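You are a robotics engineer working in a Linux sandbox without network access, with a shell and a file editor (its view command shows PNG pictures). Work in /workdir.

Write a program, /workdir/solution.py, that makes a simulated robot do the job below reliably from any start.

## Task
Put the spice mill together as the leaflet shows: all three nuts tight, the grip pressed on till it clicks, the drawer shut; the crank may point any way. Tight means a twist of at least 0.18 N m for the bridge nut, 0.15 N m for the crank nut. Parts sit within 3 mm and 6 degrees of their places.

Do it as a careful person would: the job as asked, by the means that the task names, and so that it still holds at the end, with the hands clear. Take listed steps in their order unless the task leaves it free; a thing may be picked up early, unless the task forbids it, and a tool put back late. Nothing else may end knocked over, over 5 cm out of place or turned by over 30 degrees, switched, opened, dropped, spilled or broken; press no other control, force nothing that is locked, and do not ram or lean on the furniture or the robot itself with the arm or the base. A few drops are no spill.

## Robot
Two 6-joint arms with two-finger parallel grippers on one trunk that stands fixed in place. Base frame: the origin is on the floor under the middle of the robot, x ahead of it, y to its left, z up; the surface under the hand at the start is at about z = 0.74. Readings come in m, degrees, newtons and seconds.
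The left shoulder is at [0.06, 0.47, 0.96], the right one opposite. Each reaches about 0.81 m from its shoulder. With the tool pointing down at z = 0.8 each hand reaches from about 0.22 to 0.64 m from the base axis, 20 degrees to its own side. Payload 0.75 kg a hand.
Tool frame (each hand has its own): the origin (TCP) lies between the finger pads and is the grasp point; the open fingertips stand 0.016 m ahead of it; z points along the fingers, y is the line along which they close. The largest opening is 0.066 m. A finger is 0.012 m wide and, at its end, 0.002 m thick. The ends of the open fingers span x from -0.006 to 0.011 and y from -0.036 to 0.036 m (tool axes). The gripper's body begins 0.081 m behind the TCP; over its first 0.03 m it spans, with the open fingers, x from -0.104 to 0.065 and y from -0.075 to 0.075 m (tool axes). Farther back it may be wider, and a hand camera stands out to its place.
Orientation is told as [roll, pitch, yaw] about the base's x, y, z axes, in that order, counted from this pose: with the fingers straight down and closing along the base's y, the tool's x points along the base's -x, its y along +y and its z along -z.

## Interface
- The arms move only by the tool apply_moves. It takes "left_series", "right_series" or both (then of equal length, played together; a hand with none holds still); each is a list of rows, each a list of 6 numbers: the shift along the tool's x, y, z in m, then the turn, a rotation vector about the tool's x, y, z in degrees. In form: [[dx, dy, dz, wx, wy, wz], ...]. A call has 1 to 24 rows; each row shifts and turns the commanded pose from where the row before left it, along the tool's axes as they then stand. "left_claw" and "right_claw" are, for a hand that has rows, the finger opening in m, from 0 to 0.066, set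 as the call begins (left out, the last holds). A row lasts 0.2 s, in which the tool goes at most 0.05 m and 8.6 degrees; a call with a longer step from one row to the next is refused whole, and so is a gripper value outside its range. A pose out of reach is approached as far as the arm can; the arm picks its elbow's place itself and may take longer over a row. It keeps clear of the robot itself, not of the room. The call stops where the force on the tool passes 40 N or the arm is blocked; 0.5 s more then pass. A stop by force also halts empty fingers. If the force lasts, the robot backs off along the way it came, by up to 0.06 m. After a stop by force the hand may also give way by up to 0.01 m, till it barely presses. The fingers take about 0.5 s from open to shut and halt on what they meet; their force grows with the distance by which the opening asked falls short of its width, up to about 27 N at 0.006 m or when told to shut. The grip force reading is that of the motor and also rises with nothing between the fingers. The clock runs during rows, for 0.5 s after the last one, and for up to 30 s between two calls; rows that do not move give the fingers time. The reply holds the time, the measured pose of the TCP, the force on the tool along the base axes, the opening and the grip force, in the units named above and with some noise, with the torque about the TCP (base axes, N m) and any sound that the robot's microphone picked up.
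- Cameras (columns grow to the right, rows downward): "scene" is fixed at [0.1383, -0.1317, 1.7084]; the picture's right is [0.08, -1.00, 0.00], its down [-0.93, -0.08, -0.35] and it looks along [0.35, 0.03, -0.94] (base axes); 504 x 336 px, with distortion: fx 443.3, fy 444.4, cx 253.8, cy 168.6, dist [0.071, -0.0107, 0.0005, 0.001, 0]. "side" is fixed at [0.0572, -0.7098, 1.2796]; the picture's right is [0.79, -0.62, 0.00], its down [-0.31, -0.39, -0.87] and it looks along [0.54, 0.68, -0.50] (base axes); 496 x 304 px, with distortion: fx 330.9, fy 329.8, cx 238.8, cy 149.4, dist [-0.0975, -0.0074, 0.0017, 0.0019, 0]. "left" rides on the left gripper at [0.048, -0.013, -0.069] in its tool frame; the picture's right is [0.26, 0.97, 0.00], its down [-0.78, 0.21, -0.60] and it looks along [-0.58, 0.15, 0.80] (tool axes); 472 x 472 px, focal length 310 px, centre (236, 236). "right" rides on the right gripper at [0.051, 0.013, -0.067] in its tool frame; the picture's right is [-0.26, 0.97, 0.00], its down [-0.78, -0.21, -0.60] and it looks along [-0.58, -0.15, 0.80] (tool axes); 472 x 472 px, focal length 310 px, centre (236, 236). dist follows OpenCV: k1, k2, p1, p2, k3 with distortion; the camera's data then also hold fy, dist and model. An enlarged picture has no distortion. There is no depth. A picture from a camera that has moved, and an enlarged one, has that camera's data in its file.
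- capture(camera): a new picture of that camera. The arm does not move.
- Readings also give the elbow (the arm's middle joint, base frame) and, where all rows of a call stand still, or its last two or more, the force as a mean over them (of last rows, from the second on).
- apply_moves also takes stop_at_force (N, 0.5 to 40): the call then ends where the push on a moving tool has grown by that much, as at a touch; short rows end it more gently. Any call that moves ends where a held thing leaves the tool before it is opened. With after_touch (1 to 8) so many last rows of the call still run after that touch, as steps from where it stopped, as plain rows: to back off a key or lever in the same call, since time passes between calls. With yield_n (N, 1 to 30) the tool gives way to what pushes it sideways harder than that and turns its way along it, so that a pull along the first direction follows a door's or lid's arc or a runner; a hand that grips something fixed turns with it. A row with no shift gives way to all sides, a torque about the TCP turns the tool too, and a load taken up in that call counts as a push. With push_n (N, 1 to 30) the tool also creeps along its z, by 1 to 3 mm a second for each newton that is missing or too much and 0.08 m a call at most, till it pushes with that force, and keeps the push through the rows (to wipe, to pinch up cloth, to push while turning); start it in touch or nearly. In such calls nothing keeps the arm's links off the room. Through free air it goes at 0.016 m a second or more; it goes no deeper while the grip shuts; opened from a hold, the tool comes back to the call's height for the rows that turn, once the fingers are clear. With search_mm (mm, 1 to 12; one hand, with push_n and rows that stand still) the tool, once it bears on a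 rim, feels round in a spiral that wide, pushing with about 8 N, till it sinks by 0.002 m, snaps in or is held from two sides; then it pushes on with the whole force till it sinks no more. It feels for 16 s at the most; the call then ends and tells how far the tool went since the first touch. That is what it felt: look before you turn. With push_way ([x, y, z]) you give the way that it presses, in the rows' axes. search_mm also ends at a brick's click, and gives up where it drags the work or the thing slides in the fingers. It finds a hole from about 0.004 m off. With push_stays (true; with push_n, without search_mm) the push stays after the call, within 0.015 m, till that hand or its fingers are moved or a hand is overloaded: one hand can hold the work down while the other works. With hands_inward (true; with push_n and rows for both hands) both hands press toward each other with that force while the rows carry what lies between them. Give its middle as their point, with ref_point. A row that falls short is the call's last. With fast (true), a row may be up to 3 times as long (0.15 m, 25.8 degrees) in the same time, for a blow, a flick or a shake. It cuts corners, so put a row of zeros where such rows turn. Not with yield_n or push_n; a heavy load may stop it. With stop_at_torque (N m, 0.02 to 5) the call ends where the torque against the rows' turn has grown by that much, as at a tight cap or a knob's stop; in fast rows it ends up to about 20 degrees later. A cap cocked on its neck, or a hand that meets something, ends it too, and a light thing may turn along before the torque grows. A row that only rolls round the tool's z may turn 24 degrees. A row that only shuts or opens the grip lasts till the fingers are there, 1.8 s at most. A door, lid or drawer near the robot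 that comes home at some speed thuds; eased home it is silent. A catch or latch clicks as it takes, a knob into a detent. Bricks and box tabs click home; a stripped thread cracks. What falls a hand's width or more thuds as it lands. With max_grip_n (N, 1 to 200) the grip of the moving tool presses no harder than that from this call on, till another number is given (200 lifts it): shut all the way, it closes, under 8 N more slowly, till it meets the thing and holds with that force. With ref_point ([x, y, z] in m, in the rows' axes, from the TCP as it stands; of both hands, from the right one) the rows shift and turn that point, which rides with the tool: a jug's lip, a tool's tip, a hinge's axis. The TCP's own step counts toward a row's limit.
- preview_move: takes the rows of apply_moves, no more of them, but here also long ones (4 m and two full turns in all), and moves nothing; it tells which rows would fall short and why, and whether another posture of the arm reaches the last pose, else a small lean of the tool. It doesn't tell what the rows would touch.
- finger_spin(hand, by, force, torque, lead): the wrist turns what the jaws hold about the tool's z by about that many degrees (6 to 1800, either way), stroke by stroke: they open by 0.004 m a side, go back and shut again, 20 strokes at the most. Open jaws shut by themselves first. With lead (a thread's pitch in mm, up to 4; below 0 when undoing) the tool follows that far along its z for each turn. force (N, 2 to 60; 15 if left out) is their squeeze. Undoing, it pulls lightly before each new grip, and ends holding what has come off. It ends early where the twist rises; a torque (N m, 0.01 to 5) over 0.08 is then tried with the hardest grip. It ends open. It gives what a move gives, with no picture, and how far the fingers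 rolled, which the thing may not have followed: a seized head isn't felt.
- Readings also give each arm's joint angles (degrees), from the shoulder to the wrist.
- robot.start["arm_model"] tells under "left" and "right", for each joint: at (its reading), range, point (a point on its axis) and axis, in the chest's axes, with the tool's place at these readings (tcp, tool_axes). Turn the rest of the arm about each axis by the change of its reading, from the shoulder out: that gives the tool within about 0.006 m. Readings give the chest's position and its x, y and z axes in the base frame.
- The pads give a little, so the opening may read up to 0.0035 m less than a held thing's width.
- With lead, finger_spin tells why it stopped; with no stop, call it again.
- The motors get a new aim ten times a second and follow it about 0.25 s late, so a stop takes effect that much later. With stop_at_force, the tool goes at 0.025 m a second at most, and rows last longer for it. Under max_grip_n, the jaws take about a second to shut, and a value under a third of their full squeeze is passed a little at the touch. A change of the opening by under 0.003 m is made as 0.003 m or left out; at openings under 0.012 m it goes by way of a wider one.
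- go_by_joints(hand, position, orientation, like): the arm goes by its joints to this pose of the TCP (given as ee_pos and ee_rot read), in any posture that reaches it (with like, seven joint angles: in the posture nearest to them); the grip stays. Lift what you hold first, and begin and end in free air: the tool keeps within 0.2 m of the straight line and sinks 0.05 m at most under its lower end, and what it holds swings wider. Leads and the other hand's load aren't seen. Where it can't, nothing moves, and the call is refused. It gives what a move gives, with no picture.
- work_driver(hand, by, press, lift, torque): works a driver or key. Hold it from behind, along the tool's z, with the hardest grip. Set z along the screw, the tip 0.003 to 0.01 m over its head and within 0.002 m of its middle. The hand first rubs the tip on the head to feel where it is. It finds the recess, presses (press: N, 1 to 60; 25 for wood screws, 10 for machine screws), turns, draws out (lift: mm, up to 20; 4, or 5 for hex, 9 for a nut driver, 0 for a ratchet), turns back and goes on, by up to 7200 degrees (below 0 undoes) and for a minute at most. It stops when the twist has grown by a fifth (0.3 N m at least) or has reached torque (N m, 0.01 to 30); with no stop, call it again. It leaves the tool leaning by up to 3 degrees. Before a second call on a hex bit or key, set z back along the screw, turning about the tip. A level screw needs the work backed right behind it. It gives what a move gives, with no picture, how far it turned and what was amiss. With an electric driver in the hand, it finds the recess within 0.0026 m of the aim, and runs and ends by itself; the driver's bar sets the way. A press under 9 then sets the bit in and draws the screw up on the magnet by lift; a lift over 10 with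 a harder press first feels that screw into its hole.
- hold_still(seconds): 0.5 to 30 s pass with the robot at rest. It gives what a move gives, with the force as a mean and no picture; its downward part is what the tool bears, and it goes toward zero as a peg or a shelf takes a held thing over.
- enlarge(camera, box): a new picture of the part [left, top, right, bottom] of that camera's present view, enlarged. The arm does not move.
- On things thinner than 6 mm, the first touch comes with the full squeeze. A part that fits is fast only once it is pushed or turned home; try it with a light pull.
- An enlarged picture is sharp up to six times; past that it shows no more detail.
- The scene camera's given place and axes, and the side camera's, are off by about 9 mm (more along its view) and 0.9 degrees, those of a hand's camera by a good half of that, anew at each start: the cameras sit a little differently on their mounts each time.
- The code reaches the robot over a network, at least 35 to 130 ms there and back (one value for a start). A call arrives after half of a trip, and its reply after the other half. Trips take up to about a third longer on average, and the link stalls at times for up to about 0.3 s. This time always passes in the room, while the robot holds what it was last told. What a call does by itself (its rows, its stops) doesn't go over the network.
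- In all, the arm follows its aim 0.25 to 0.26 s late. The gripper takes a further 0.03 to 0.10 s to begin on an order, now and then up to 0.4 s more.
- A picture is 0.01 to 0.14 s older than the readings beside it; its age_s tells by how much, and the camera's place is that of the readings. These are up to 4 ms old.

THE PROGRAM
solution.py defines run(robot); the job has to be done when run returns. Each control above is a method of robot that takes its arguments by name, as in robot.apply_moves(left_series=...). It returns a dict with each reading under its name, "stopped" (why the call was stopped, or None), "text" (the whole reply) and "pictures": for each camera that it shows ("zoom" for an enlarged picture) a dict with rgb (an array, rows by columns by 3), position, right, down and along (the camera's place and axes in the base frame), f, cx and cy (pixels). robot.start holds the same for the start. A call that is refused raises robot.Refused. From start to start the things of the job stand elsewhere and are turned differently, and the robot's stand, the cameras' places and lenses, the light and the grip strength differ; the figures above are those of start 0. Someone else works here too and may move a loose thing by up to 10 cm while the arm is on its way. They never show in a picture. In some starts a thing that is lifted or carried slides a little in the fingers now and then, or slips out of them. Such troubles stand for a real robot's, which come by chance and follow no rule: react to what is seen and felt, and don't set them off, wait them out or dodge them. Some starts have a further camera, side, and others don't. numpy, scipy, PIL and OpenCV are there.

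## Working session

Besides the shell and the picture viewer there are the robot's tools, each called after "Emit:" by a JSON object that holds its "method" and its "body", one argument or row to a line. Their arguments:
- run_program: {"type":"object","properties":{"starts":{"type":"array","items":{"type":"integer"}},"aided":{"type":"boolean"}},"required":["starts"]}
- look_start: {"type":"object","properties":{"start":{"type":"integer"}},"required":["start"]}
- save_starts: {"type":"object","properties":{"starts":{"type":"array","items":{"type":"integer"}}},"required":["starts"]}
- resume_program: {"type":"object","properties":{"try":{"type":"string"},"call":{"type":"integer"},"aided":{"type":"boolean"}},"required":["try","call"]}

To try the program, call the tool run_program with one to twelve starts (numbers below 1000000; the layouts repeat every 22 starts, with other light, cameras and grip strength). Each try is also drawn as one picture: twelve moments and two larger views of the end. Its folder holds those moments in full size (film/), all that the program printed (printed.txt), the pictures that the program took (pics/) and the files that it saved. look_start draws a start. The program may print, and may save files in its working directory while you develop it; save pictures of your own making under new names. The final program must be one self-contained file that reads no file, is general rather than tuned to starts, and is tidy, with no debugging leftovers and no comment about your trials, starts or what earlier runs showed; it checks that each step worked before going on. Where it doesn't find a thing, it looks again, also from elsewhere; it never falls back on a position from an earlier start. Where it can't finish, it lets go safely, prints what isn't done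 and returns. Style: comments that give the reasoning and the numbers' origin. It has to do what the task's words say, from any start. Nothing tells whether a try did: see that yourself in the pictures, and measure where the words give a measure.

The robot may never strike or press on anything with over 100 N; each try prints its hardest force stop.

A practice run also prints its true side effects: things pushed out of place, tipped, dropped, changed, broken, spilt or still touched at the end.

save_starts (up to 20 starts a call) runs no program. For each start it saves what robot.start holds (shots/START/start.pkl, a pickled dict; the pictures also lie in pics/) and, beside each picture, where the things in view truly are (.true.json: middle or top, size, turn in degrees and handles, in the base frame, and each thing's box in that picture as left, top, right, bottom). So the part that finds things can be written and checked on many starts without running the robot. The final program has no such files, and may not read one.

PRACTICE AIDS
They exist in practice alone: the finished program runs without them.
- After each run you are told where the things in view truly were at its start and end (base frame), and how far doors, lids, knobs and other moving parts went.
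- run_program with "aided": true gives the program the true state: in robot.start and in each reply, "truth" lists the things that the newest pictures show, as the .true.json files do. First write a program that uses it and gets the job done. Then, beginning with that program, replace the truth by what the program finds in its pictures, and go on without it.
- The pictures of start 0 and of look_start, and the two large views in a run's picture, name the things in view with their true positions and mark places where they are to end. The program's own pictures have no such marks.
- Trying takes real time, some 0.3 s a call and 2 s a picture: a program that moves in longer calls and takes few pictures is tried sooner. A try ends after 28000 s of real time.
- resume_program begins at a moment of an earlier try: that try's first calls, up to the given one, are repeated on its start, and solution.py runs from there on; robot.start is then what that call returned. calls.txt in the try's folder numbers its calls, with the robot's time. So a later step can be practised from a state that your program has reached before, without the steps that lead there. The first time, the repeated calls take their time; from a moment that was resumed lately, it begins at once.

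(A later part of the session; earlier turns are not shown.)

Emit:
{"method": "run_program", "body": {
  "starts": [160,161,162,163,164,165,166,167,168,169,170,171]
}}

```text
start 160: the program ran to its end; ended at 1544 s after 975 calls; force stops 0; side effects: none; picture: runs/059_start160/film.png
truly, at the start (base frame, m): spice drawer middle [0.348, 0.296, 0.756], turned -101.0 degrees; burr spindle middle [0.524, 0.118, 0.805], turned -76.0 degrees; ring burr middle [0.604, 0.204, 0.753], turned 17.0 degrees; copper hopper middle [0.337, 0.424, 0.757], turned -40.0 degrees; mill bridge middle [0.231, -0.139, 0.747], turned 108.0 degrees; mill crank middle [0.34, -0.276, 0.752], turned 85.0 degrees; bridge nut middle [0.411, 0.136, 0.748], turned -18.0 degrees; bridge nut middle [0.494, -0.058, 0.748], turned 139.0 degrees; crank nut middle [0.475, -0.121, 0.749], turned 23.0 degrees; crank grip middle [0.211, -0.004, 0.752], turned -165.0 degrees; spindle block middle [0.524, 0.118, 0.749], turned -76.0 degrees; leaflet middle [0.701, -0.076, 0.873], turned -96.0 degrees; steel infuser middle [0.347, 0.56, 0.763], turned -90.0 degrees; drip nozzle middle [0.471, 0.56, 0.768], turned -90.0 degrees
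truly, at the end (base frame, m): spice drawer middle [0.421, 0.031, 0.764], turned -90.0 degrees; burr spindle middle [0.437, 0.03, 0.845], turned -95.0 degrees; ring burr middle [0.437, 0.03, 0.811], turned -22.0 degrees; copper hopper middle [0.436, 0.031, 0.831], turned -98.0 degrees; mill bridge middle [0.438, 0.03, 0.855], turned 90.0 degrees; mill crank middle [0.407, 0.016, 0.896], turned -154.0 degrees; bridge nut middle [0.437, 0.078, 0.87], turned 25.0 degrees; bridge nut middle [0.437, -0.018, 0.87], turned 114.0 degrees; crank nut middle [0.437, 0.03, 0.905], turned 36.0 degrees; crank grip middle [0.375, 0.0, 0.911], turned -75.0 degrees; steel infuser middle [0.347, 0.56, 0.763], turned -90.0 degrees; drip dish middle [0.237, 0.59, 0.748], turned -90.0 degrees; cacao vial middle [0.427, -0.67, 0.784], turned -69.0 degrees; water tank middle [0.477, 0.64, 0.791], turned -90.0 degrees; drip nozzle middle [0.471, 0.56, 0.768], turned -90.0 degrees; small oak shelf middle [0.339, 0.71, 0.747], turned -90.0 degrees
The mill is put together.

start 161: the program ran to its end; ended at 1630 s after 1110 calls; force stops 0; side effects: none; picture: runs/059_start161/film.png
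truly, at the start (base frame, m): spice drawer middle [0.34, 0.215, 0.756], turned -114.0 degrees; burr spindle middle [0.464, 0.175, 0.805], turned -62.0 degrees; ring burr middle [0.612, 0.211, 0.753], turned -141.0 degrees; copper hopper middle [0.409, 0.334, 0.757], turned 35.0 degrees; mill bridge middle [0.354, 0.094, 0.747], turned -125.0 degrees; mill crank middle [0.463, -0.111, 0.752], turned -61.0 degrees; bridge nut middle [0.516, -0.204, 0.748], turned 15.0 degrees; bridge nut middle [0.323, -0.095, 0.748], turned 31.0 degrees; crank nut middle [0.326, -0.146, 0.749], turned -9.0 degrees; crank grip middle [0.372, -0.243, 0.752], turned -90.0 degrees; spindle block middle [0.464, 0.175, 0.749], turned -62.0 degrees
truly, at the end (base frame, m): spice drawer middle [0.521, 0.031, 0.764], turned -90.0 degrees; burr spindle middle [0.536, 0.03, 0.846], turned 72.0 degrees; ring burr middle [0.537, 0.03, 0.811], turned -150.0 degrees; copper hopper middle [0.536, 0.031, 0.831], turned 74.0 degrees; mill bridge middle [0.536, 0.031, 0.855], turned 90.0 degrees; mill crank middle [0.503, 0.018, 0.896], turned -159.0 degrees; bridge nut middle [0.537, -0.018, 0.87], turned -81.0 degrees; bridge nut middle [0.537, 0.078, 0.87], turned 131.0 degrees; crank nut middle [0.535, 0.03, 0.905], turned 81.0 degrees; crank grip middle [0.469, 0.005, 0.909], turned -99.0 degrees; drip dish middle [0.337, 0.59, 0.748], turned -90.0 degrees; steel infuser middle [0.447, 0.56, 0.763], turned -90.0 degrees; small oak shelf middle [0.438, 0.71, 0.747], turned -90.0 degrees; cacao vial middle [0.527, -0.67, 0.784], turned -69.0 degrees; water tank middle [0.577, 0.64, 0.791], turned -90.0 degrees; drip nozzle middle [0.571, 0.56, 0.768], turned -90.0 degrees
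Trying to put the ring burr on: the ring did not go into its place.
The mill is put together.

start 162: the program ran to its end; ended at 1977 s after 1313 calls; force stops 1, the hardest at 40 N; side effects: none; picture: runs/059_start162/film.png
truly, at the start (base frame, m): spice drawer middle [0.391, 0.1, 0.756], turned -33.0 degrees; burr spindle middle [0.6, 0.162, 0.805], turned -66.0 degrees; ring burr middle [0.439, 0.233, 0.753], turned -159.0 degrees; copper hopper middle [0.558, 0.285, 0.757], turned 126.0 degrees; mill bridge middle [0.561, -0.208, 0.747], turned -147.0 degrees; mill crank middle [0.495, 0.125, 0.752], turned 82.0 degrees; bridge nut middle [0.414, -0.172, 0.748], turned 9.0 degrees; bridge nut middle [0.414, -0.334, 0.748], turned -96.0 degrees; crank nut middle [0.471, -0.228, 0.749], turned 13.0 degrees; crank grip middle [0.46, -0.067, 0.752], turned 105.0 degrees; spindle block middle [0.6, 0.162, 0.749], turned -66.0 degrees
truly, at the end (base frame, m): spice drawer middle [0.571, -0.02, 0.764], turned -90.0 degrees; burr spindle middle [0.587, -0.02, 0.846], turned -64.0 degrees; ring burr middle [0.587, -0.02, 0.811], turned 59.0 degrees; copper hopper middle [0.586, -0.021, 0.831], turned 30.0 degrees; mill bridge middle [0.586, -0.02, 0.855], turned -90.0 degrees; mill crank middle [0.568, 0.009, 0.896], turned 122.0 degrees; bridge nut middle [0.587, 0.028, 0.87], turned 138.0 degrees; bridge nut middle [0.587, -0.068, 0.87], turned 39.0 degrees; crank nut middle [0.586, -0.019, 0.905], turned 22.0 degrees; crank grip middle [0.549, 0.039, 0.91], turned -118.0 degrees; drip dish middle [0.387, 0.54, 0.748], turned -90.0 degrees; tank lid middle [0.372, 0.72, 0.753], turned -90.0 degrees; steel infuser middle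 [0.497, 0.51, 0.763], turned -90.0 degrees; small oak shelf middle [0.489, 0.66, 0.747], turned -90.0 degrees
The mill is put together.

start 163: the program ran to its end; ended at 1894 s after 1178 calls; force stops 0; side effects: none; picture: runs/059_start163/film.png
truly, at the start (base frame, m): spice drawer middle [0.352, 0.106, 0.756], turned 100.0 degrees; burr spindle middle [0.499, 0.277, 0.805], turned -103.0 degrees; ring burr middle [0.298, 0.246, 0.753], turned -163.0 degrees; copper hopper middle [0.479, 0.4, 0.757], turned -138.0 degrees; mill bridge middle [0.352, -0.193, 0.747], turned 40.0 degrees; mill crank middle [0.503, -0.181, 0.752], turned 138.0 degrees; bridge nut middle [0.427, -0.095, 0.748], turned -69.0 degrees; bridge nut middle [0.268, -0.071, 0.748], turned 22.0 degrees; crank nut middle [0.507, -0.082, 0.749], turned -9.0 degrees; crank grip middle [0.291, 0.023, 0.752], turned -125.0 degrees; spindle block middle [0.499, 0.277, 0.749], turned -103.0 degrees
truly, at the end (base frame, m): spice drawer middle [0.521, 0.081, 0.764], turned -90.0 degrees; burr spindle middle [0.536, 0.08, 0.846], turned -15.0 degrees; ring burr middle [0.537, 0.081, 0.811], turned -124.0 degrees; copper hopper middle [0.536, 0.081, 0.831], turned -117.0 degrees; mill bridge middle [0.536, 0.08, 0.855], turned -90.0 degrees; mill crank middle [0.505, 0.063, 0.896], turned -153.0 degrees; bridge nut middle [0.537, 0.032, 0.87], turned -46.0 degrees; bridge nut middle [0.537, 0.128, 0.87], turned -157.0 degrees; crank nut middle [0.535, 0.079, 0.905], turned 129.0 degrees; crank grip middle [0.472, 0.047, 0.909], turned 122.0 degrees; drip dish middle [0.337, 0.64, 0.748], turned -90.0 degrees; steel infuser middle [0.447, 0.61, 0.763], turned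 -90.0 degrees; cacao vial middle [0.527, -0.62, 0.784], turned -69.0 degrees
The mill is put together.

start 164: the program ran to its end; ended at 1809 s after 1191 calls; force stops 0; side effects: none; picture: runs/059_start164/film.png
truly, at the start (base frame, m): spice drawer middle [0.431, 0.15, 0.756], turned -125.0 degrees; burr spindle middle [0.638, 0.093, 0.805], turned -93.0 degrees; ring burr middle [0.434, -0.039, 0.753], turned 84.0 degrees; copper hopper middle [0.475, 0.329, 0.757], turned 111.0 degrees; mill bridge middle [0.662, -0.231, 0.747], turned -94.0 degrees; mill crank middle [0.452, -0.285, 0.752], turned 149.0 degrees; bridge nut middle [0.347, -0.055, 0.748], turned 14.0 degrees; bridge nut middle [0.542, -0.204, 0.748], turned 7.0 degrees; crank nut middle [0.492, -0.129, 0.749], turned -53.0 degrees; crank grip middle [0.337, -0.237, 0.752], turned 150.0 degrees; spindle block middle [0.638, 0.093, 0.749], turned -93.0 degrees
truly, at the end (base frame, m): spice drawer middle [0.572, -0.02, 0.764], turned -90.0 degrees; burr spindle middle [0.587, -0.02, 0.846], turned 76.0 degrees; ring burr middle [0.586, -0.02, 0.811], turned 43.0 degrees; copper hopper middle [0.586, -0.019, 0.831], turned -34.0 degrees; mill bridge middle [0.586, -0.019, 0.855], turned -90.0 degrees; mill crank middle [0.562, -0.043, 0.896], turned -138.0 degrees; bridge nut middle [0.587, 0.028, 0.87], turned 122.0 degrees; bridge nut middle [0.587, -0.068, 0.87], turned 62.0 degrees; crank nut middle [0.586, -0.02, 0.905], turned -143.0 degrees; crank grip middle [0.535, -0.067, 0.91], turned -172.0 degrees; drip dish middle [0.387, 0.54, 0.748], turned -90.0 degrees; steel infuser middle [0.497, 0.51, 0.763], turned -90.0 degrees; tank lid middle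 [0.372, 0.72, 0.753], turned -90.0 degrees; small oak shelf middle [0.488, 0.66, 0.747], turned -90.0 degrees
Trying to put the crank on: the crank slipped out of the fingers.
Trying to tighten the crank nut: the cap slipped out of the fingers.
The mill is put together.

start 165: the program ran to its end; ended at 1960 s after 1338 calls; force stops 1, the hardest at 41 N; side effects: none; picture: runs/059_start165/film.png
truly, at the start (base frame, m): spice drawer middle [0.426, 0.231, 0.756], turned -160.0 degrees; burr spindle middle [0.498, 0.048, 0.805], turned -88.0 degrees; ring burr middle [0.385, -0.001, 0.753], turned 84.0 degrees; copper hopper middle [0.607, 0.208, 0.757], turned -8.0 degrees; mill bridge middle [0.449, -0.424, 0.747], turned 7.0 degrees; mill crank middle [0.341, -0.132, 0.752], turned -178.0 degrees; bridge nut middle [0.293, 0.054, 0.748], turned -14.0 degrees; bridge nut middle [0.359, -0.225, 0.748], turned -91.0 degrees; crank nut middle [0.574, -0.201, 0.749], turned -43.0 degrees; crank grip middle [0.42, -0.073, 0.752], turned -16.0 degrees; spindle block middle [0.498, 0.048, 0.749], turned -88.0 degrees
truly, at the end (base frame, m): spice drawer middle [0.522, -0.07, 0.764], turned -90.0 degrees; burr spindle middle [0.537, -0.069, 0.846], turned 170.0 degrees; ring burr middle [0.537, -0.07, 0.811], turned 79.0 degrees; copper hopper middle [0.536, -0.069, 0.831], turned -79.0 degrees; mill bridge middle [0.536, -0.069, 0.855], turned 90.0 degrees; mill crank middle [0.524, -0.1, 0.896], turned -113.0 degrees; bridge nut middle [0.537, -0.022, 0.87], turned 124.0 degrees; bridge nut middle [0.537, -0.118, 0.87], turned -179.0 degrees; crank nut middle [0.537, -0.069, 0.905], turned -160.0 degrees; crank grip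 middle [0.51, -0.134, 0.91], turned -87.0 degrees; drip dish middle [0.337, 0.49, 0.748], turned -90.0 degrees; tank lid middle [0.322, 0.67, 0.753], turned -90.0 degrees; small oak shelf middle [0.439, 0.61, 0.747], turned -90.0 degrees; steel infuser middle [0.447, 0.46, 0.763], turned -90.0 degrees; water tank middle [0.577, 0.54, 0.791], turned -90.0 degrees
Trying to press the grip on: the grip did not click.
Trying to press the grip on: the right arm was stopped on its way: stopped in row 9 (right hand): the force on the tool passed its limit at 41 N (the readings are from after the stop); the commanded pose is now the measured one.
Trying to press the grip on: the grip did not click.
The mill is put together.

start 166: the program ran to its end; ended at 1879 s after 1195 calls; force stops 0; side effects: none; picture: runs/059_start166/film.png
truly, at the start (base frame, m): spice drawer middle [0.282, 0.049, 0.756], turned -34.0 degrees; burr spindle middle [0.494, 0.249, 0.805], turned -108.0 degrees; ring burr middle [0.321, 0.162, 0.753], turned 9.0 degrees; copper hopper middle [0.325, 0.361, 0.757], turned -82.0 degrees; mill bridge middle [0.407, -0.072, 0.747], turned 141.0 degrees; mill crank middle [0.446, 0.162, 0.752], turned -8.0 degrees; bridge nut middle [0.59, -0.345, 0.748], turned -151.0 degrees; bridge nut middle [0.429, -0.24, 0.748], turned -95.0 degrees; crank nut middle [0.663, -0.193, 0.749], turned -6.0 degrees; crank grip middle [0.631, 0.02, 0.752], turned -159.0 degrees; spindle block middle [0.494, 0.249, 0.749], turned -108.0 degrees
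truly, at the end (base frame, m): spice drawer middle [0.521, 0.031, 0.764], turned -90.0 degrees; burr spindle middle [0.537, 0.03, 0.846], turned 164.0 degrees; ring burr middle [0.538, 0.03, 0.811], turned -123.0 degrees; copper hopper middle [0.538, 0.03, 0.831], turned -34.0 degrees; mill bridge middle [0.537, 0.031, 0.855], turned 90.0 degrees; mill crank middle [0.503, 0.036, 0.896], turned 172.0 degrees; bridge nut middle [0.537, 0.078, 0.87], turned -38.0 degrees; bridge nut middle [0.537, -0.018, 0.87], turned 131.0 degrees; crank nut middle [0.536, 0.03, 0.905], turned -71.0 degrees; crank grip middle [0.467, 0.041, 0.91], turned 20.0 degrees; drip dish middle [0.337, 0.59, 0.748], turned -90.0 degrees; steel infuser middle [0.447, 0.56, 0.763], turned -90.0 degrees; small oak shelf middle [0.439, 0.71, 0.747], turned -90.0 degrees; tank lid middle [0.322, 0.77, 0.753], turned -90.0 degrees; cacao vial middle [0.527, -0.67, 0.784], turned -69.0 degrees; water tank middle [0.577, 0.64, 0.791], turned -90.0 degrees
Trying to stand the spindle in the body: the grip is not where it seemed to be.
Trying to tighten the crank nut: the cap is not where it was.
The mill is put together.

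start 167: the program ran to its end; ended at 1892 s after 1241 calls; force stops 0; side effects: none; picture: runs/059_start167/film.png
truly, at the start (base frame, m): spice drawer middle [0.341, -0.128, 0.756], turned -39.0 degrees; burr spindle middle [0.629, 0.074, 0.805], turned -82.0 degrees; ring burr middle [0.509, 0.185, 0.753], turned 153.0 degrees; copper hopper middle [0.471, 0.302, 0.757], turned -138.0 degrees; mill bridge middle [0.413, 0.011, 0.747], turned 78.0 degrees; mill crank middle [0.617, -0.451, 0.752], turned 64.0 degrees; bridge nut middle [0.509, -0.229, 0.748], turned 111.0 degrees; bridge nut middle [0.45, -0.436, 0.748], turned 89.0 degrees; crank nut middle [0.583, -0.296, 0.749], turned -42.0 degrees; crank grip middle [0.471, -0.295, 0.752], turned 136.0 degrees; spindle block middle [0.629, 0.074, 0.749], turned -82.0 degrees; steel infuser middle [0.447, 0.41, 0.763], turned -90.0 degrees; drip dish middle [0.337, 0.44, 0.748], turned -90.0 degrees
truly, at the end (base frame, m): spice drawer middle [0.521, -0.12, 0.764], turned -90.0 degrees; burr spindle middle [0.537, -0.12, 0.846], turned -23.0 degrees; ring burr middle [0.537, -0.119, 0.811], turned 130.0 degrees; copper hopper middle [0.537, -0.119, 0.831], turned 37.0 degrees; mill bridge middle [0.536, -0.12, 0.855], turned 90.0 degrees; mill crank middle [0.505, -0.132, 0.896], turned -160.0 degrees; bridge nut middle [0.537, -0.072, 0.87], turned 160.0 degrees; bridge nut middle [0.537, -0.168, 0.87], turned 178.0 degrees; crank nut middle [0.536, -0.12, 0.905], turned 94.0 degrees; crank grip middle [0.471, -0.145, 0.91], turned -156.0 degrees; tank lid middle [0.322, 0.62, 0.753], turned -90.0 degrees; drip dish middle [0.337, 0.44, 0.748], turned -90.0 degrees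; small oak shelf middle [0.439, 0.56, 0.747], turned -90.0 degrees; steel infuser middle [0.447, 0.41, 0.763], turned -90.0 degrees; water tank middle [0.577, 0.49, 0.791], turned -90.0 degrees
Trying to stand the spindle in the body: the spindle sits askew.
Trying to put the hopper on: the hopper sits askew.
The mill is put together.

start 168: the program ran to its end; ended at 1626 s after 1083 calls; force stops 0; side effects: none; picture: runs/059_start168/film.png
truly, at the start (base frame, m): spice drawer middle [0.322, 0.294, 0.756], turned 159.0 degrees; burr spindle middle [0.455, 0.296, 0.805], turned -62.0 degrees; ring burr middle [0.619, 0.24, 0.753], turned 31.0 degrees; copper hopper middle [0.467, 0.441, 0.757], turned -157.0 degrees; mill bridge middle [0.571, -0.136, 0.747], turned -84.0 degrees; mill crank middle [0.257, 0.047, 0.752], turned -172.0 degrees; bridge nut middle [0.408, -0.2, 0.748], turned 82.0 degrees; bridge nut middle [0.48, -0.242, 0.748], turned -51.0 degrees; crank nut middle [0.287, -0.211, 0.749], turned 50.0 degrees; crank grip middle [0.628, 0.01, 0.752], turned -34.0 degrees; spindle block middle [0.455, 0.296, 0.749], turned -62.0 degrees
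truly, at the end (base frame, m): spice drawer middle [0.471, 0.081, 0.764], turned -90.0 degrees; burr spindle middle [0.487, 0.08, 0.846], turned -161.0 degrees; ring burr middle [0.486, 0.08, 0.811], turned -10.0 degrees; copper hopper middle [0.486, 0.079, 0.831], turned 151.0 degrees; mill bridge middle [0.486, 0.08, 0.855], turned -90.0 degrees; mill crank middle [0.459, 0.06, 0.896], turned -143.0 degrees; bridge nut middle [0.487, 0.032, 0.87], turned -33.0 degrees; bridge nut middle [0.487, 0.128, 0.87], turned -20.0 degrees; crank nut middle [0.486, 0.08, 0.905], turned -152.0 degrees; crank grip middle [0.431, 0.038, 0.91], turned -161.0 degrees; steel infuser middle [0.397, 0.61, 0.763], turned -90.0 degrees; drip dish middle [0.287, 0.64, 0.748], turned -90.0 degrees; cacao vial middle [0.477, -0.62, 0.784], turned -69.0 degrees; drip nozzle middle [0.521, 0.61, 0.768], turned -90.0 degrees; water tank middle [0.527, 0.69, 0.791], turned -90.0 degrees; small oak shelf middle [0.388, 0.76, 0.747], turned -90.0 degrees
The mill is put together.

start 169: the program ran to its end; ended at 1945 s after 1325 calls; force stops 0; side effects: none; picture: runs/059_start169/film.png
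truly, at the start (base frame, m): spice drawer middle [0.416, 0.085, 0.756], turned -15.0 degrees; burr spindle middle [0.617, 0.141, 0.805], turned -123.0 degrees; ring burr middle [0.383, 0.183, 0.753], turned 9.0 degrees; copper hopper middle [0.566, 0.335, 0.757], turned 129.0 degrees; mill bridge middle [0.393, -0.355, 0.747], turned 2.0 degrees; mill crank middle [0.477, 0.227, 0.752], turned 51.0 degrees; bridge nut middle [0.481, -0.212, 0.748], turned 139.0 degrees; bridge nut middle [0.536, -0.243, 0.748], turned -127.0 degrees; crank nut middle [0.604, -0.187, 0.749], turned -73.0 degrees; crank grip middle [0.617, -0.277, 0.752], turned -7.0 degrees
truly, at the end (base frame, m): spice drawer middle [0.571, -0.02, 0.764], turned -90.0 degrees; burr spindle middle [0.587, -0.02, 0.846], turned 148.0 degrees; ring burr middle [0.587, -0.02, 0.811], turned -135.0 degrees; copper hopper middle [0.586, -0.021, 0.831], turned 21.0 degrees; mill bridge middle [0.586, -0.02, 0.855], turned 90.0 degrees; mill crank middle [0.573, 0.012, 0.896], turned 114.0 degrees; bridge nut middle [0.587, -0.068, 0.87], turned -133.0 degrees; bridge nut middle [0.587, 0.028, 0.87], turned -149.0 degrees; crank nut middle [0.586, -0.019, 0.905], turned -28.0 degrees; crank grip middle [0.558, 0.045, 0.91], turned -163.0 degrees; drip dish middle [0.387, 0.54, 0.748], turned -90.0 degrees; tank lid middle [0.372, 0.72, 0.753], turned -90.0 degrees; steel infuser middle [0.497, 0.51, 0.763], turned -90.0 degrees; small oak shelf middle [0.489, 0.66, 0.747], turned -90.0 degrees
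Trying to put the ring burr on: the ring slipped out of the fingers.
Trying to tighten the crank nut: the hand did not get to the cap.
The mill is put together.

start 170: the program ran to its end; ended at 1752 s after 1151 calls; force stops 0; side effects: none; picture: runs/059_start170/film.png
truly, at the start (base frame, m): spice drawer middle [0.392, -0.102, 0.756], turned 46.0 degrees; burr spindle middle [0.624, 0.225, 0.805], turned -71.0 degrees; ring burr middle [0.429, 0.21, 0.753], turned -149.0 degrees; copper hopper middle [0.396, 0.306, 0.757], turned -83.0 degrees; mill bridge middle [0.582, -0.13, 0.747], turned 59.0 degrees; mill crank middle [0.496, -0.291, 0.752], turned -116.0 degrees; bridge nut middle [0.334, 0.127, 0.748], turned -143.0 degrees; bridge nut middle [0.5, -0.137, 0.748], turned -68.0 degrees; crank nut middle [0.571, -0.289, 0.749], turned 66.0 degrees; crank grip middle [0.651, -0.144, 0.752], turned 167.0 degrees; spindle block middle [0.624, 0.225, 0.749], turned -71.0 degrees
truly, at the end (base frame, m): spice drawer middle [0.521, 0.029, 0.764], turned -90.0 degrees; burr spindle middle [0.537, 0.03, 0.846], turned -154.0 degrees; ring burr middle [0.537, 0.03, 0.811], turned 103.0 degrees; copper hopper middle [0.537, 0.029, 0.831], turned -138.0 degrees; mill bridge middle [0.536, 0.03, 0.855], turned 90.0 degrees; mill crank middle [0.503, 0.023, 0.896], turned -168.0 degrees; bridge nut middle [0.537, 0.078, 0.87], turned -115.0 degrees; bridge nut middle [0.537, -0.018, 0.87], turned -32.0 degrees; crank nut middle [0.536, 0.03, 0.905], turned -38.0 degrees; crank grip middle [0.468, 0.015, 0.91], turned 101.0 degrees; drip dish middle [0.337, 0.59, 0.748], turned -90.0 degrees; steel infuser middle [0.447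, 0.56, 0.763], turned -90.0 degrees; small oak shelf middle [0.439, 0.71, 0.747], turned -90.0 degrees; tank lid middle [0.322, 0.77, 0.753], turned -90.0 degrees; cacao vial middle [0.527, -0.67, 0.784], turned -69.0 degrees; water tank middle [0.577, 0.64, 0.791], turned -90.0 degrees
The mill is put together.

start 171: the program ran to its end; ended at 1708 s after 1069 calls; force stops 0; side effects: none; picture: runs/059_start171/film.png
truly, at the start (base frame, m): spice drawer middle [0.325, 0.358, 0.756], turned -92.0 degrees; burr spindle middle [0.42, 0.256, 0.805], turned -56.0 degrees; ring burr middle [0.329, -0.006, 0.753], turned -39.0 degrees; copper hopper middle [0.329, 0.449, 0.757], turned -155.0 degrees; mill bridge middle [0.589, -0.172, 0.747], turned -11.0 degrees; mill crank middle [0.235, -0.059, 0.752], turned -79.0 degrees; bridge nut middle [0.318, -0.116, 0.748], turned 0.0 degrees; bridge nut middle [0.444, -0.078, 0.748], turned -12.0 degrees; crank nut middle [0.328, -0.317, 0.749], turned -19.0 degrees; crank grip middle [0.45, -0.283, 0.752], turned -114.0 degrees; spindle block middle [0.42, 0.256, 0.749], turned -56.0 degrees
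truly, at the end (base frame, m): spice drawer middle [0.471, 0.08, 0.764], turned -90.0 degrees; burr spindle middle [0.486, 0.08, 0.846], turned 90.0 degrees; ring burr middle [0.487, 0.08, 0.811], turned -48.0 degrees; copper hopper middle [0.486, 0.079, 0.831], turned 139.0 degrees; mill bridge middle [0.486, 0.08, 0.855], turned 90.0 degrees; mill crank middle [0.452, 0.073, 0.896], turned -169.0 degrees; bridge nut middle [0.487, 0.128, 0.87], turned 65.0 degrees; bridge nut middle [0.487, 0.032, 0.87], turned -84.0 degrees; crank nut middle [0.484, 0.08, 0.905], turned 151.0 degrees; crank grip middle [0.416, 0.066, 0.909], turned -76.0 degrees; steel infuser middle [0.397, 0.61, 0.763], turned -90.0 degrees; drip dish middle [0.287, 0.64, 0.748], turned -90.0 degrees; cacao vial middle [0.477, -0.62, 0.784], turned -69.0 degrees; drip nozzle middle [0.521, 0.61, 0.768], turned -90.0 degrees; water tank middle [0.527, 0.69, 0.791], turned -90.0 degrees; small oak shelf middle [0.388, 0.76, 0.747], turned -90.0 degrees
The mill is put together.
```

```bash
cd /workdir; cmp solution.py dev/pure_059.py && echo same; wc -l solution.py; ls runs | grep 059; ls runs/059_start165 runs/059_start171; grep -nE "open\(|np\.load|pickle|truth|imread|imwrite|\.save\(" solution.py | head -20
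```

```text
same
2561 solution.py
059_start160
059_start161
059_start162
059_start163
059_start164
059_start165
059_start166
059_start167
059_start168
059_start169
059_start170
059_start171
runs/059_start165:
calls.txt
film
film.png
pics
printed.txt
solution.py

runs/059_start171:
calls.txt
film
film.png
pics
printed.txt
solution.py
```

View /workdir/runs/059_start165/film.png

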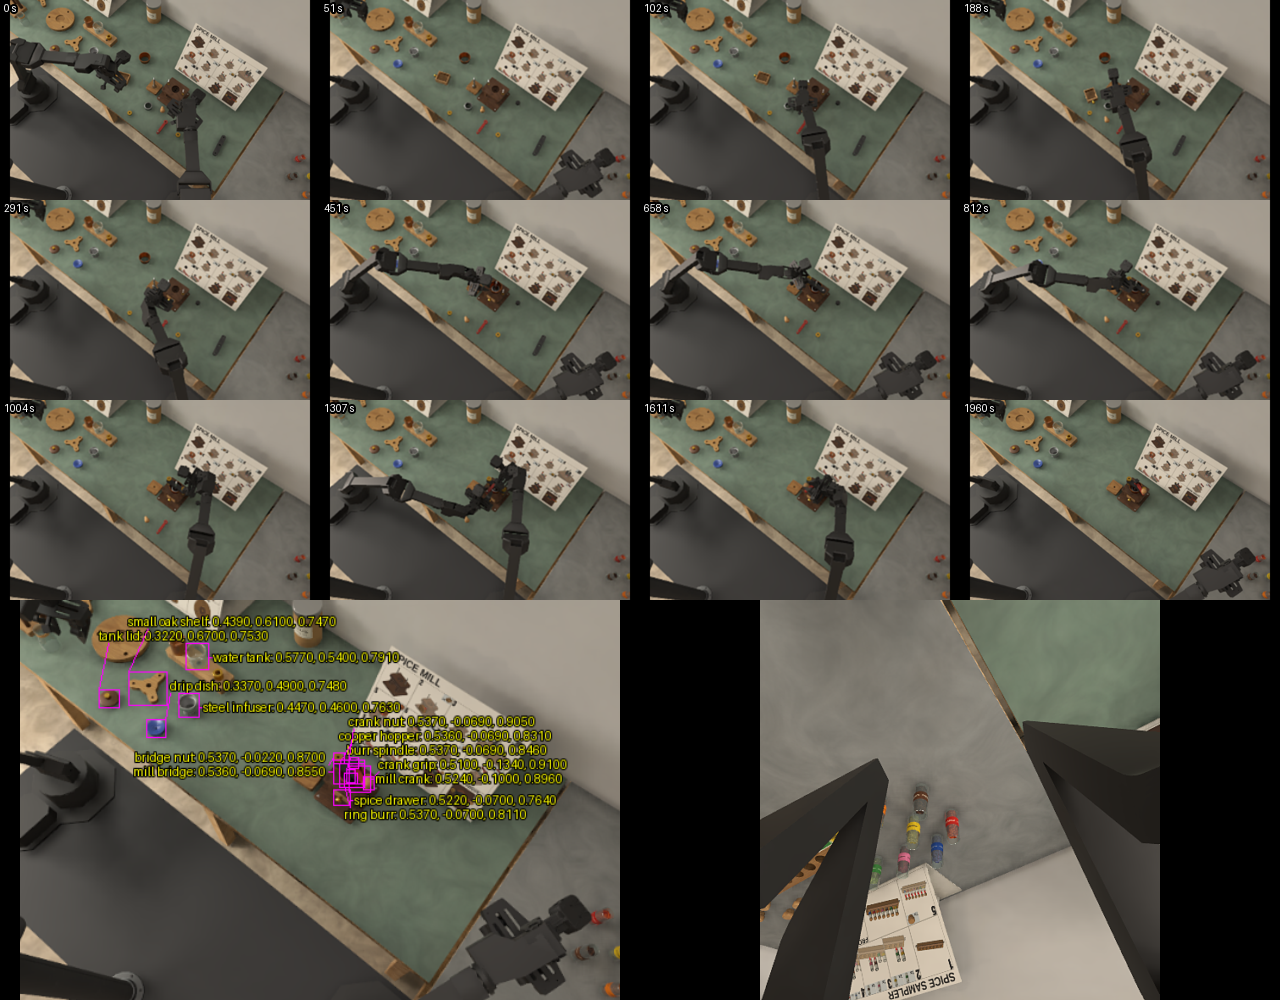

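View /workdir/runs/059_start171/film.png

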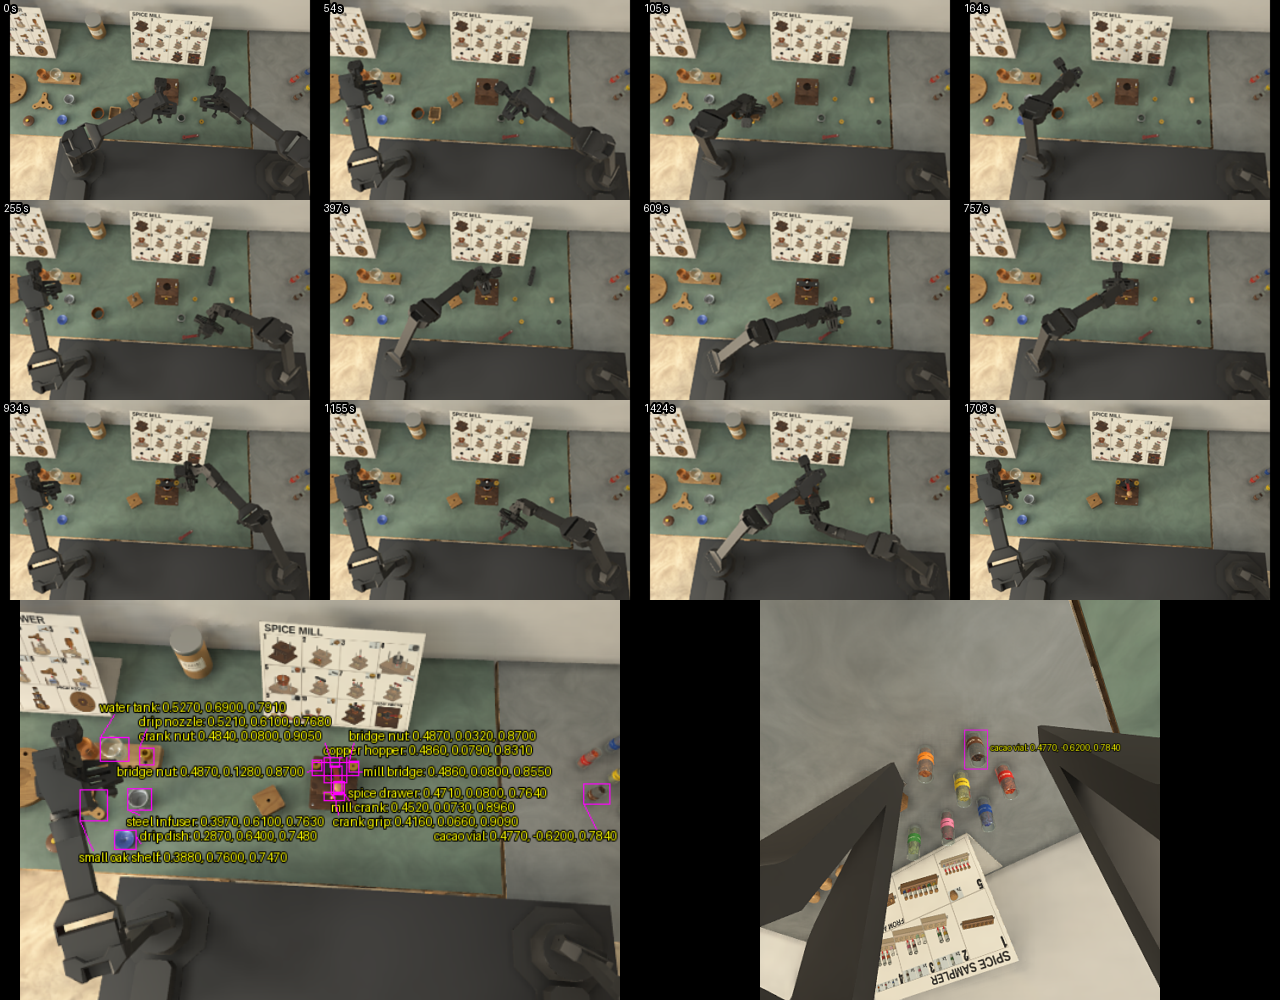

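```bash
cd /workdir; for d in runs/059_start*; do echo "== $d"; cmp -s $d/solution.py solution.py && echo "(same program)"; cat $d/printed.txt | cut -c1-200; done; python3 -c "import ast;ast.parse(open('solution.py').read());print('parses')"; grep -nE "^import|^from" solution.py
```

```text
== runs/059_start160
(same program)
The mill is put together.
== runs/059_start161
(same program)
Trying to put the ring burr on: the ring did not go into its place.
The mill is put together.
== runs/059_start162
(same program)
The mill is put together.
== runs/059_start163
(same program)
The mill is put together.
== runs/059_start164
(same program)
Trying to put the crank on: the crank slipped out of the fingers.
Trying to tighten the crank nut: the cap slipped out of the fingers.
The mill is put together.
== runs/059_start165
(same program)
Trying to press the grip on: the grip did not click.
Trying to press the grip on: the right arm was stopped on its way: stopped in row 9 (right hand): the force on the tool passed its limit at 41 N (the readings are from after the stop); the commanded p
Trying to press the grip on: the grip did not click.
The mill is put together.
== runs/059_start166
(same program)
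Trying to stand the spindle in the body: the grip is not where it seemed to be.
Trying to tighten the crank nut: the cap is not where it was.
The mill is put together.
== runs/059_start167
(same program)
Trying to stand the spindle in the body: the spindle sits askew.
Trying to put the hopper on: the hopper sits askew.
The mill is put together.
== runs/059_start168
(same program)
The mill is put together.
== runs/059_start169
(same program)
Trying to put the ring burr on: the ring slipped out of the fingers.
Trying to tighten the crank nut: the hand did not get to the cap.
The mill is put together.
== runs/059_start170
(same program)
The mill is put together.
== runs/059_start171
(same program)
The mill is put together.
parses
6:from copy import copy
7:from functools import partial
8:from itertools import count, islice, product
10:import cv2
11:import numpy as np
12:from scipy.optimize import least_squares
13:from scipy.spatial.transform import Rotation
```

```bash
cd /workdir; head -c 1500 runs/059_start162/calls.txt; echo; for s in 162 165; do echo "== $s"; grep -niE "stop|force" runs/059_start$s/calls.txt | grep -viE "stop_at" | cut -c1-220 | head -12; done; grep -niE "start [0-9]|trial|earlier run|debug|dbg|TODO" solution.py | head
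```

```text
1 4.4 s apply_moves
2 8.2 s apply_moves
3 8.3 s enlarge
4 8.5 s enlarge
5 8.6 s enlarge
6 8.8 s enlarge
7 8.9 s enlarge
8 9.0 s enlarge
9 9.2 s enlarge
10 9.3 s enlarge
11 9.4 s enlarge
12 9.6 s enlarge
13 9.7 s enlarge
14 9.9 s enlarge
15 10.7 s enlarge
16 10.8 s enlarge
17 11.0 s enlarge
18 11.1 s enlarge
19 11.3 s enlarge
20 11.4 s enlarge
21 11.6 s enlarge
22 11.7 s enlarge
23 11.8 s enlarge
24 12.0 s enlarge
25 12.2 s enlarge
26 12.3 s enlarge
27 12.4 s enlarge
28 12.6 s enlarge
29 12.7 s enlarge
30 17.4 s apply_moves
31 19.4 s apply_moves
32 20.6 s apply_moves
33 20.8 s capture
34 22.0 s apply_moves
35 22.1 s capture
36 23.6 s apply_moves
37 23.7 s capture
38 25.7 s apply_moves
39 26.7 s apply_moves
40 26.9 s capture
41 29.1 s apply_moves
42 30.0 s apply_moves
43 30.1 s capture
44 32.2 s apply_moves
45 33.5 s apply_moves
46 34.7 s apply_moves
47 34.8 s capture
48 36.5 s apply_moves
49 37.3 s apply_moves
50 37.5 s capture
51 39.8 s apply_moves
52 40.8 s apply_moves
53 41.0 s capture
54 43.1 s apply_moves
55 44.0 s apply_moves
56 44.1 s capture
57 47.1 s apply_moves
58 48.1 s apply_moves
59 48.2 s capture
60 50.0 s apply_moves
61 51.2 s apply_moves
62 52.2 s apply_moves
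63 52.4 s capture
64 57.7 s apply_moves
65 60.8 s apply_moves
66 63.0 s apply_moves
67 64.3 s apply_moves
68 64.4 s capture
69 65.7 s apply_moves
70 65.8 s capture
71 67.0 s apply_moves
72 67.2 s capture
73 69.1 s apply_moves
74 70.1 s apply_moves
75 70.2 s capture
76 72.8 s apply_moves
77 74.0 s apply_mov
== 162
== 165
```

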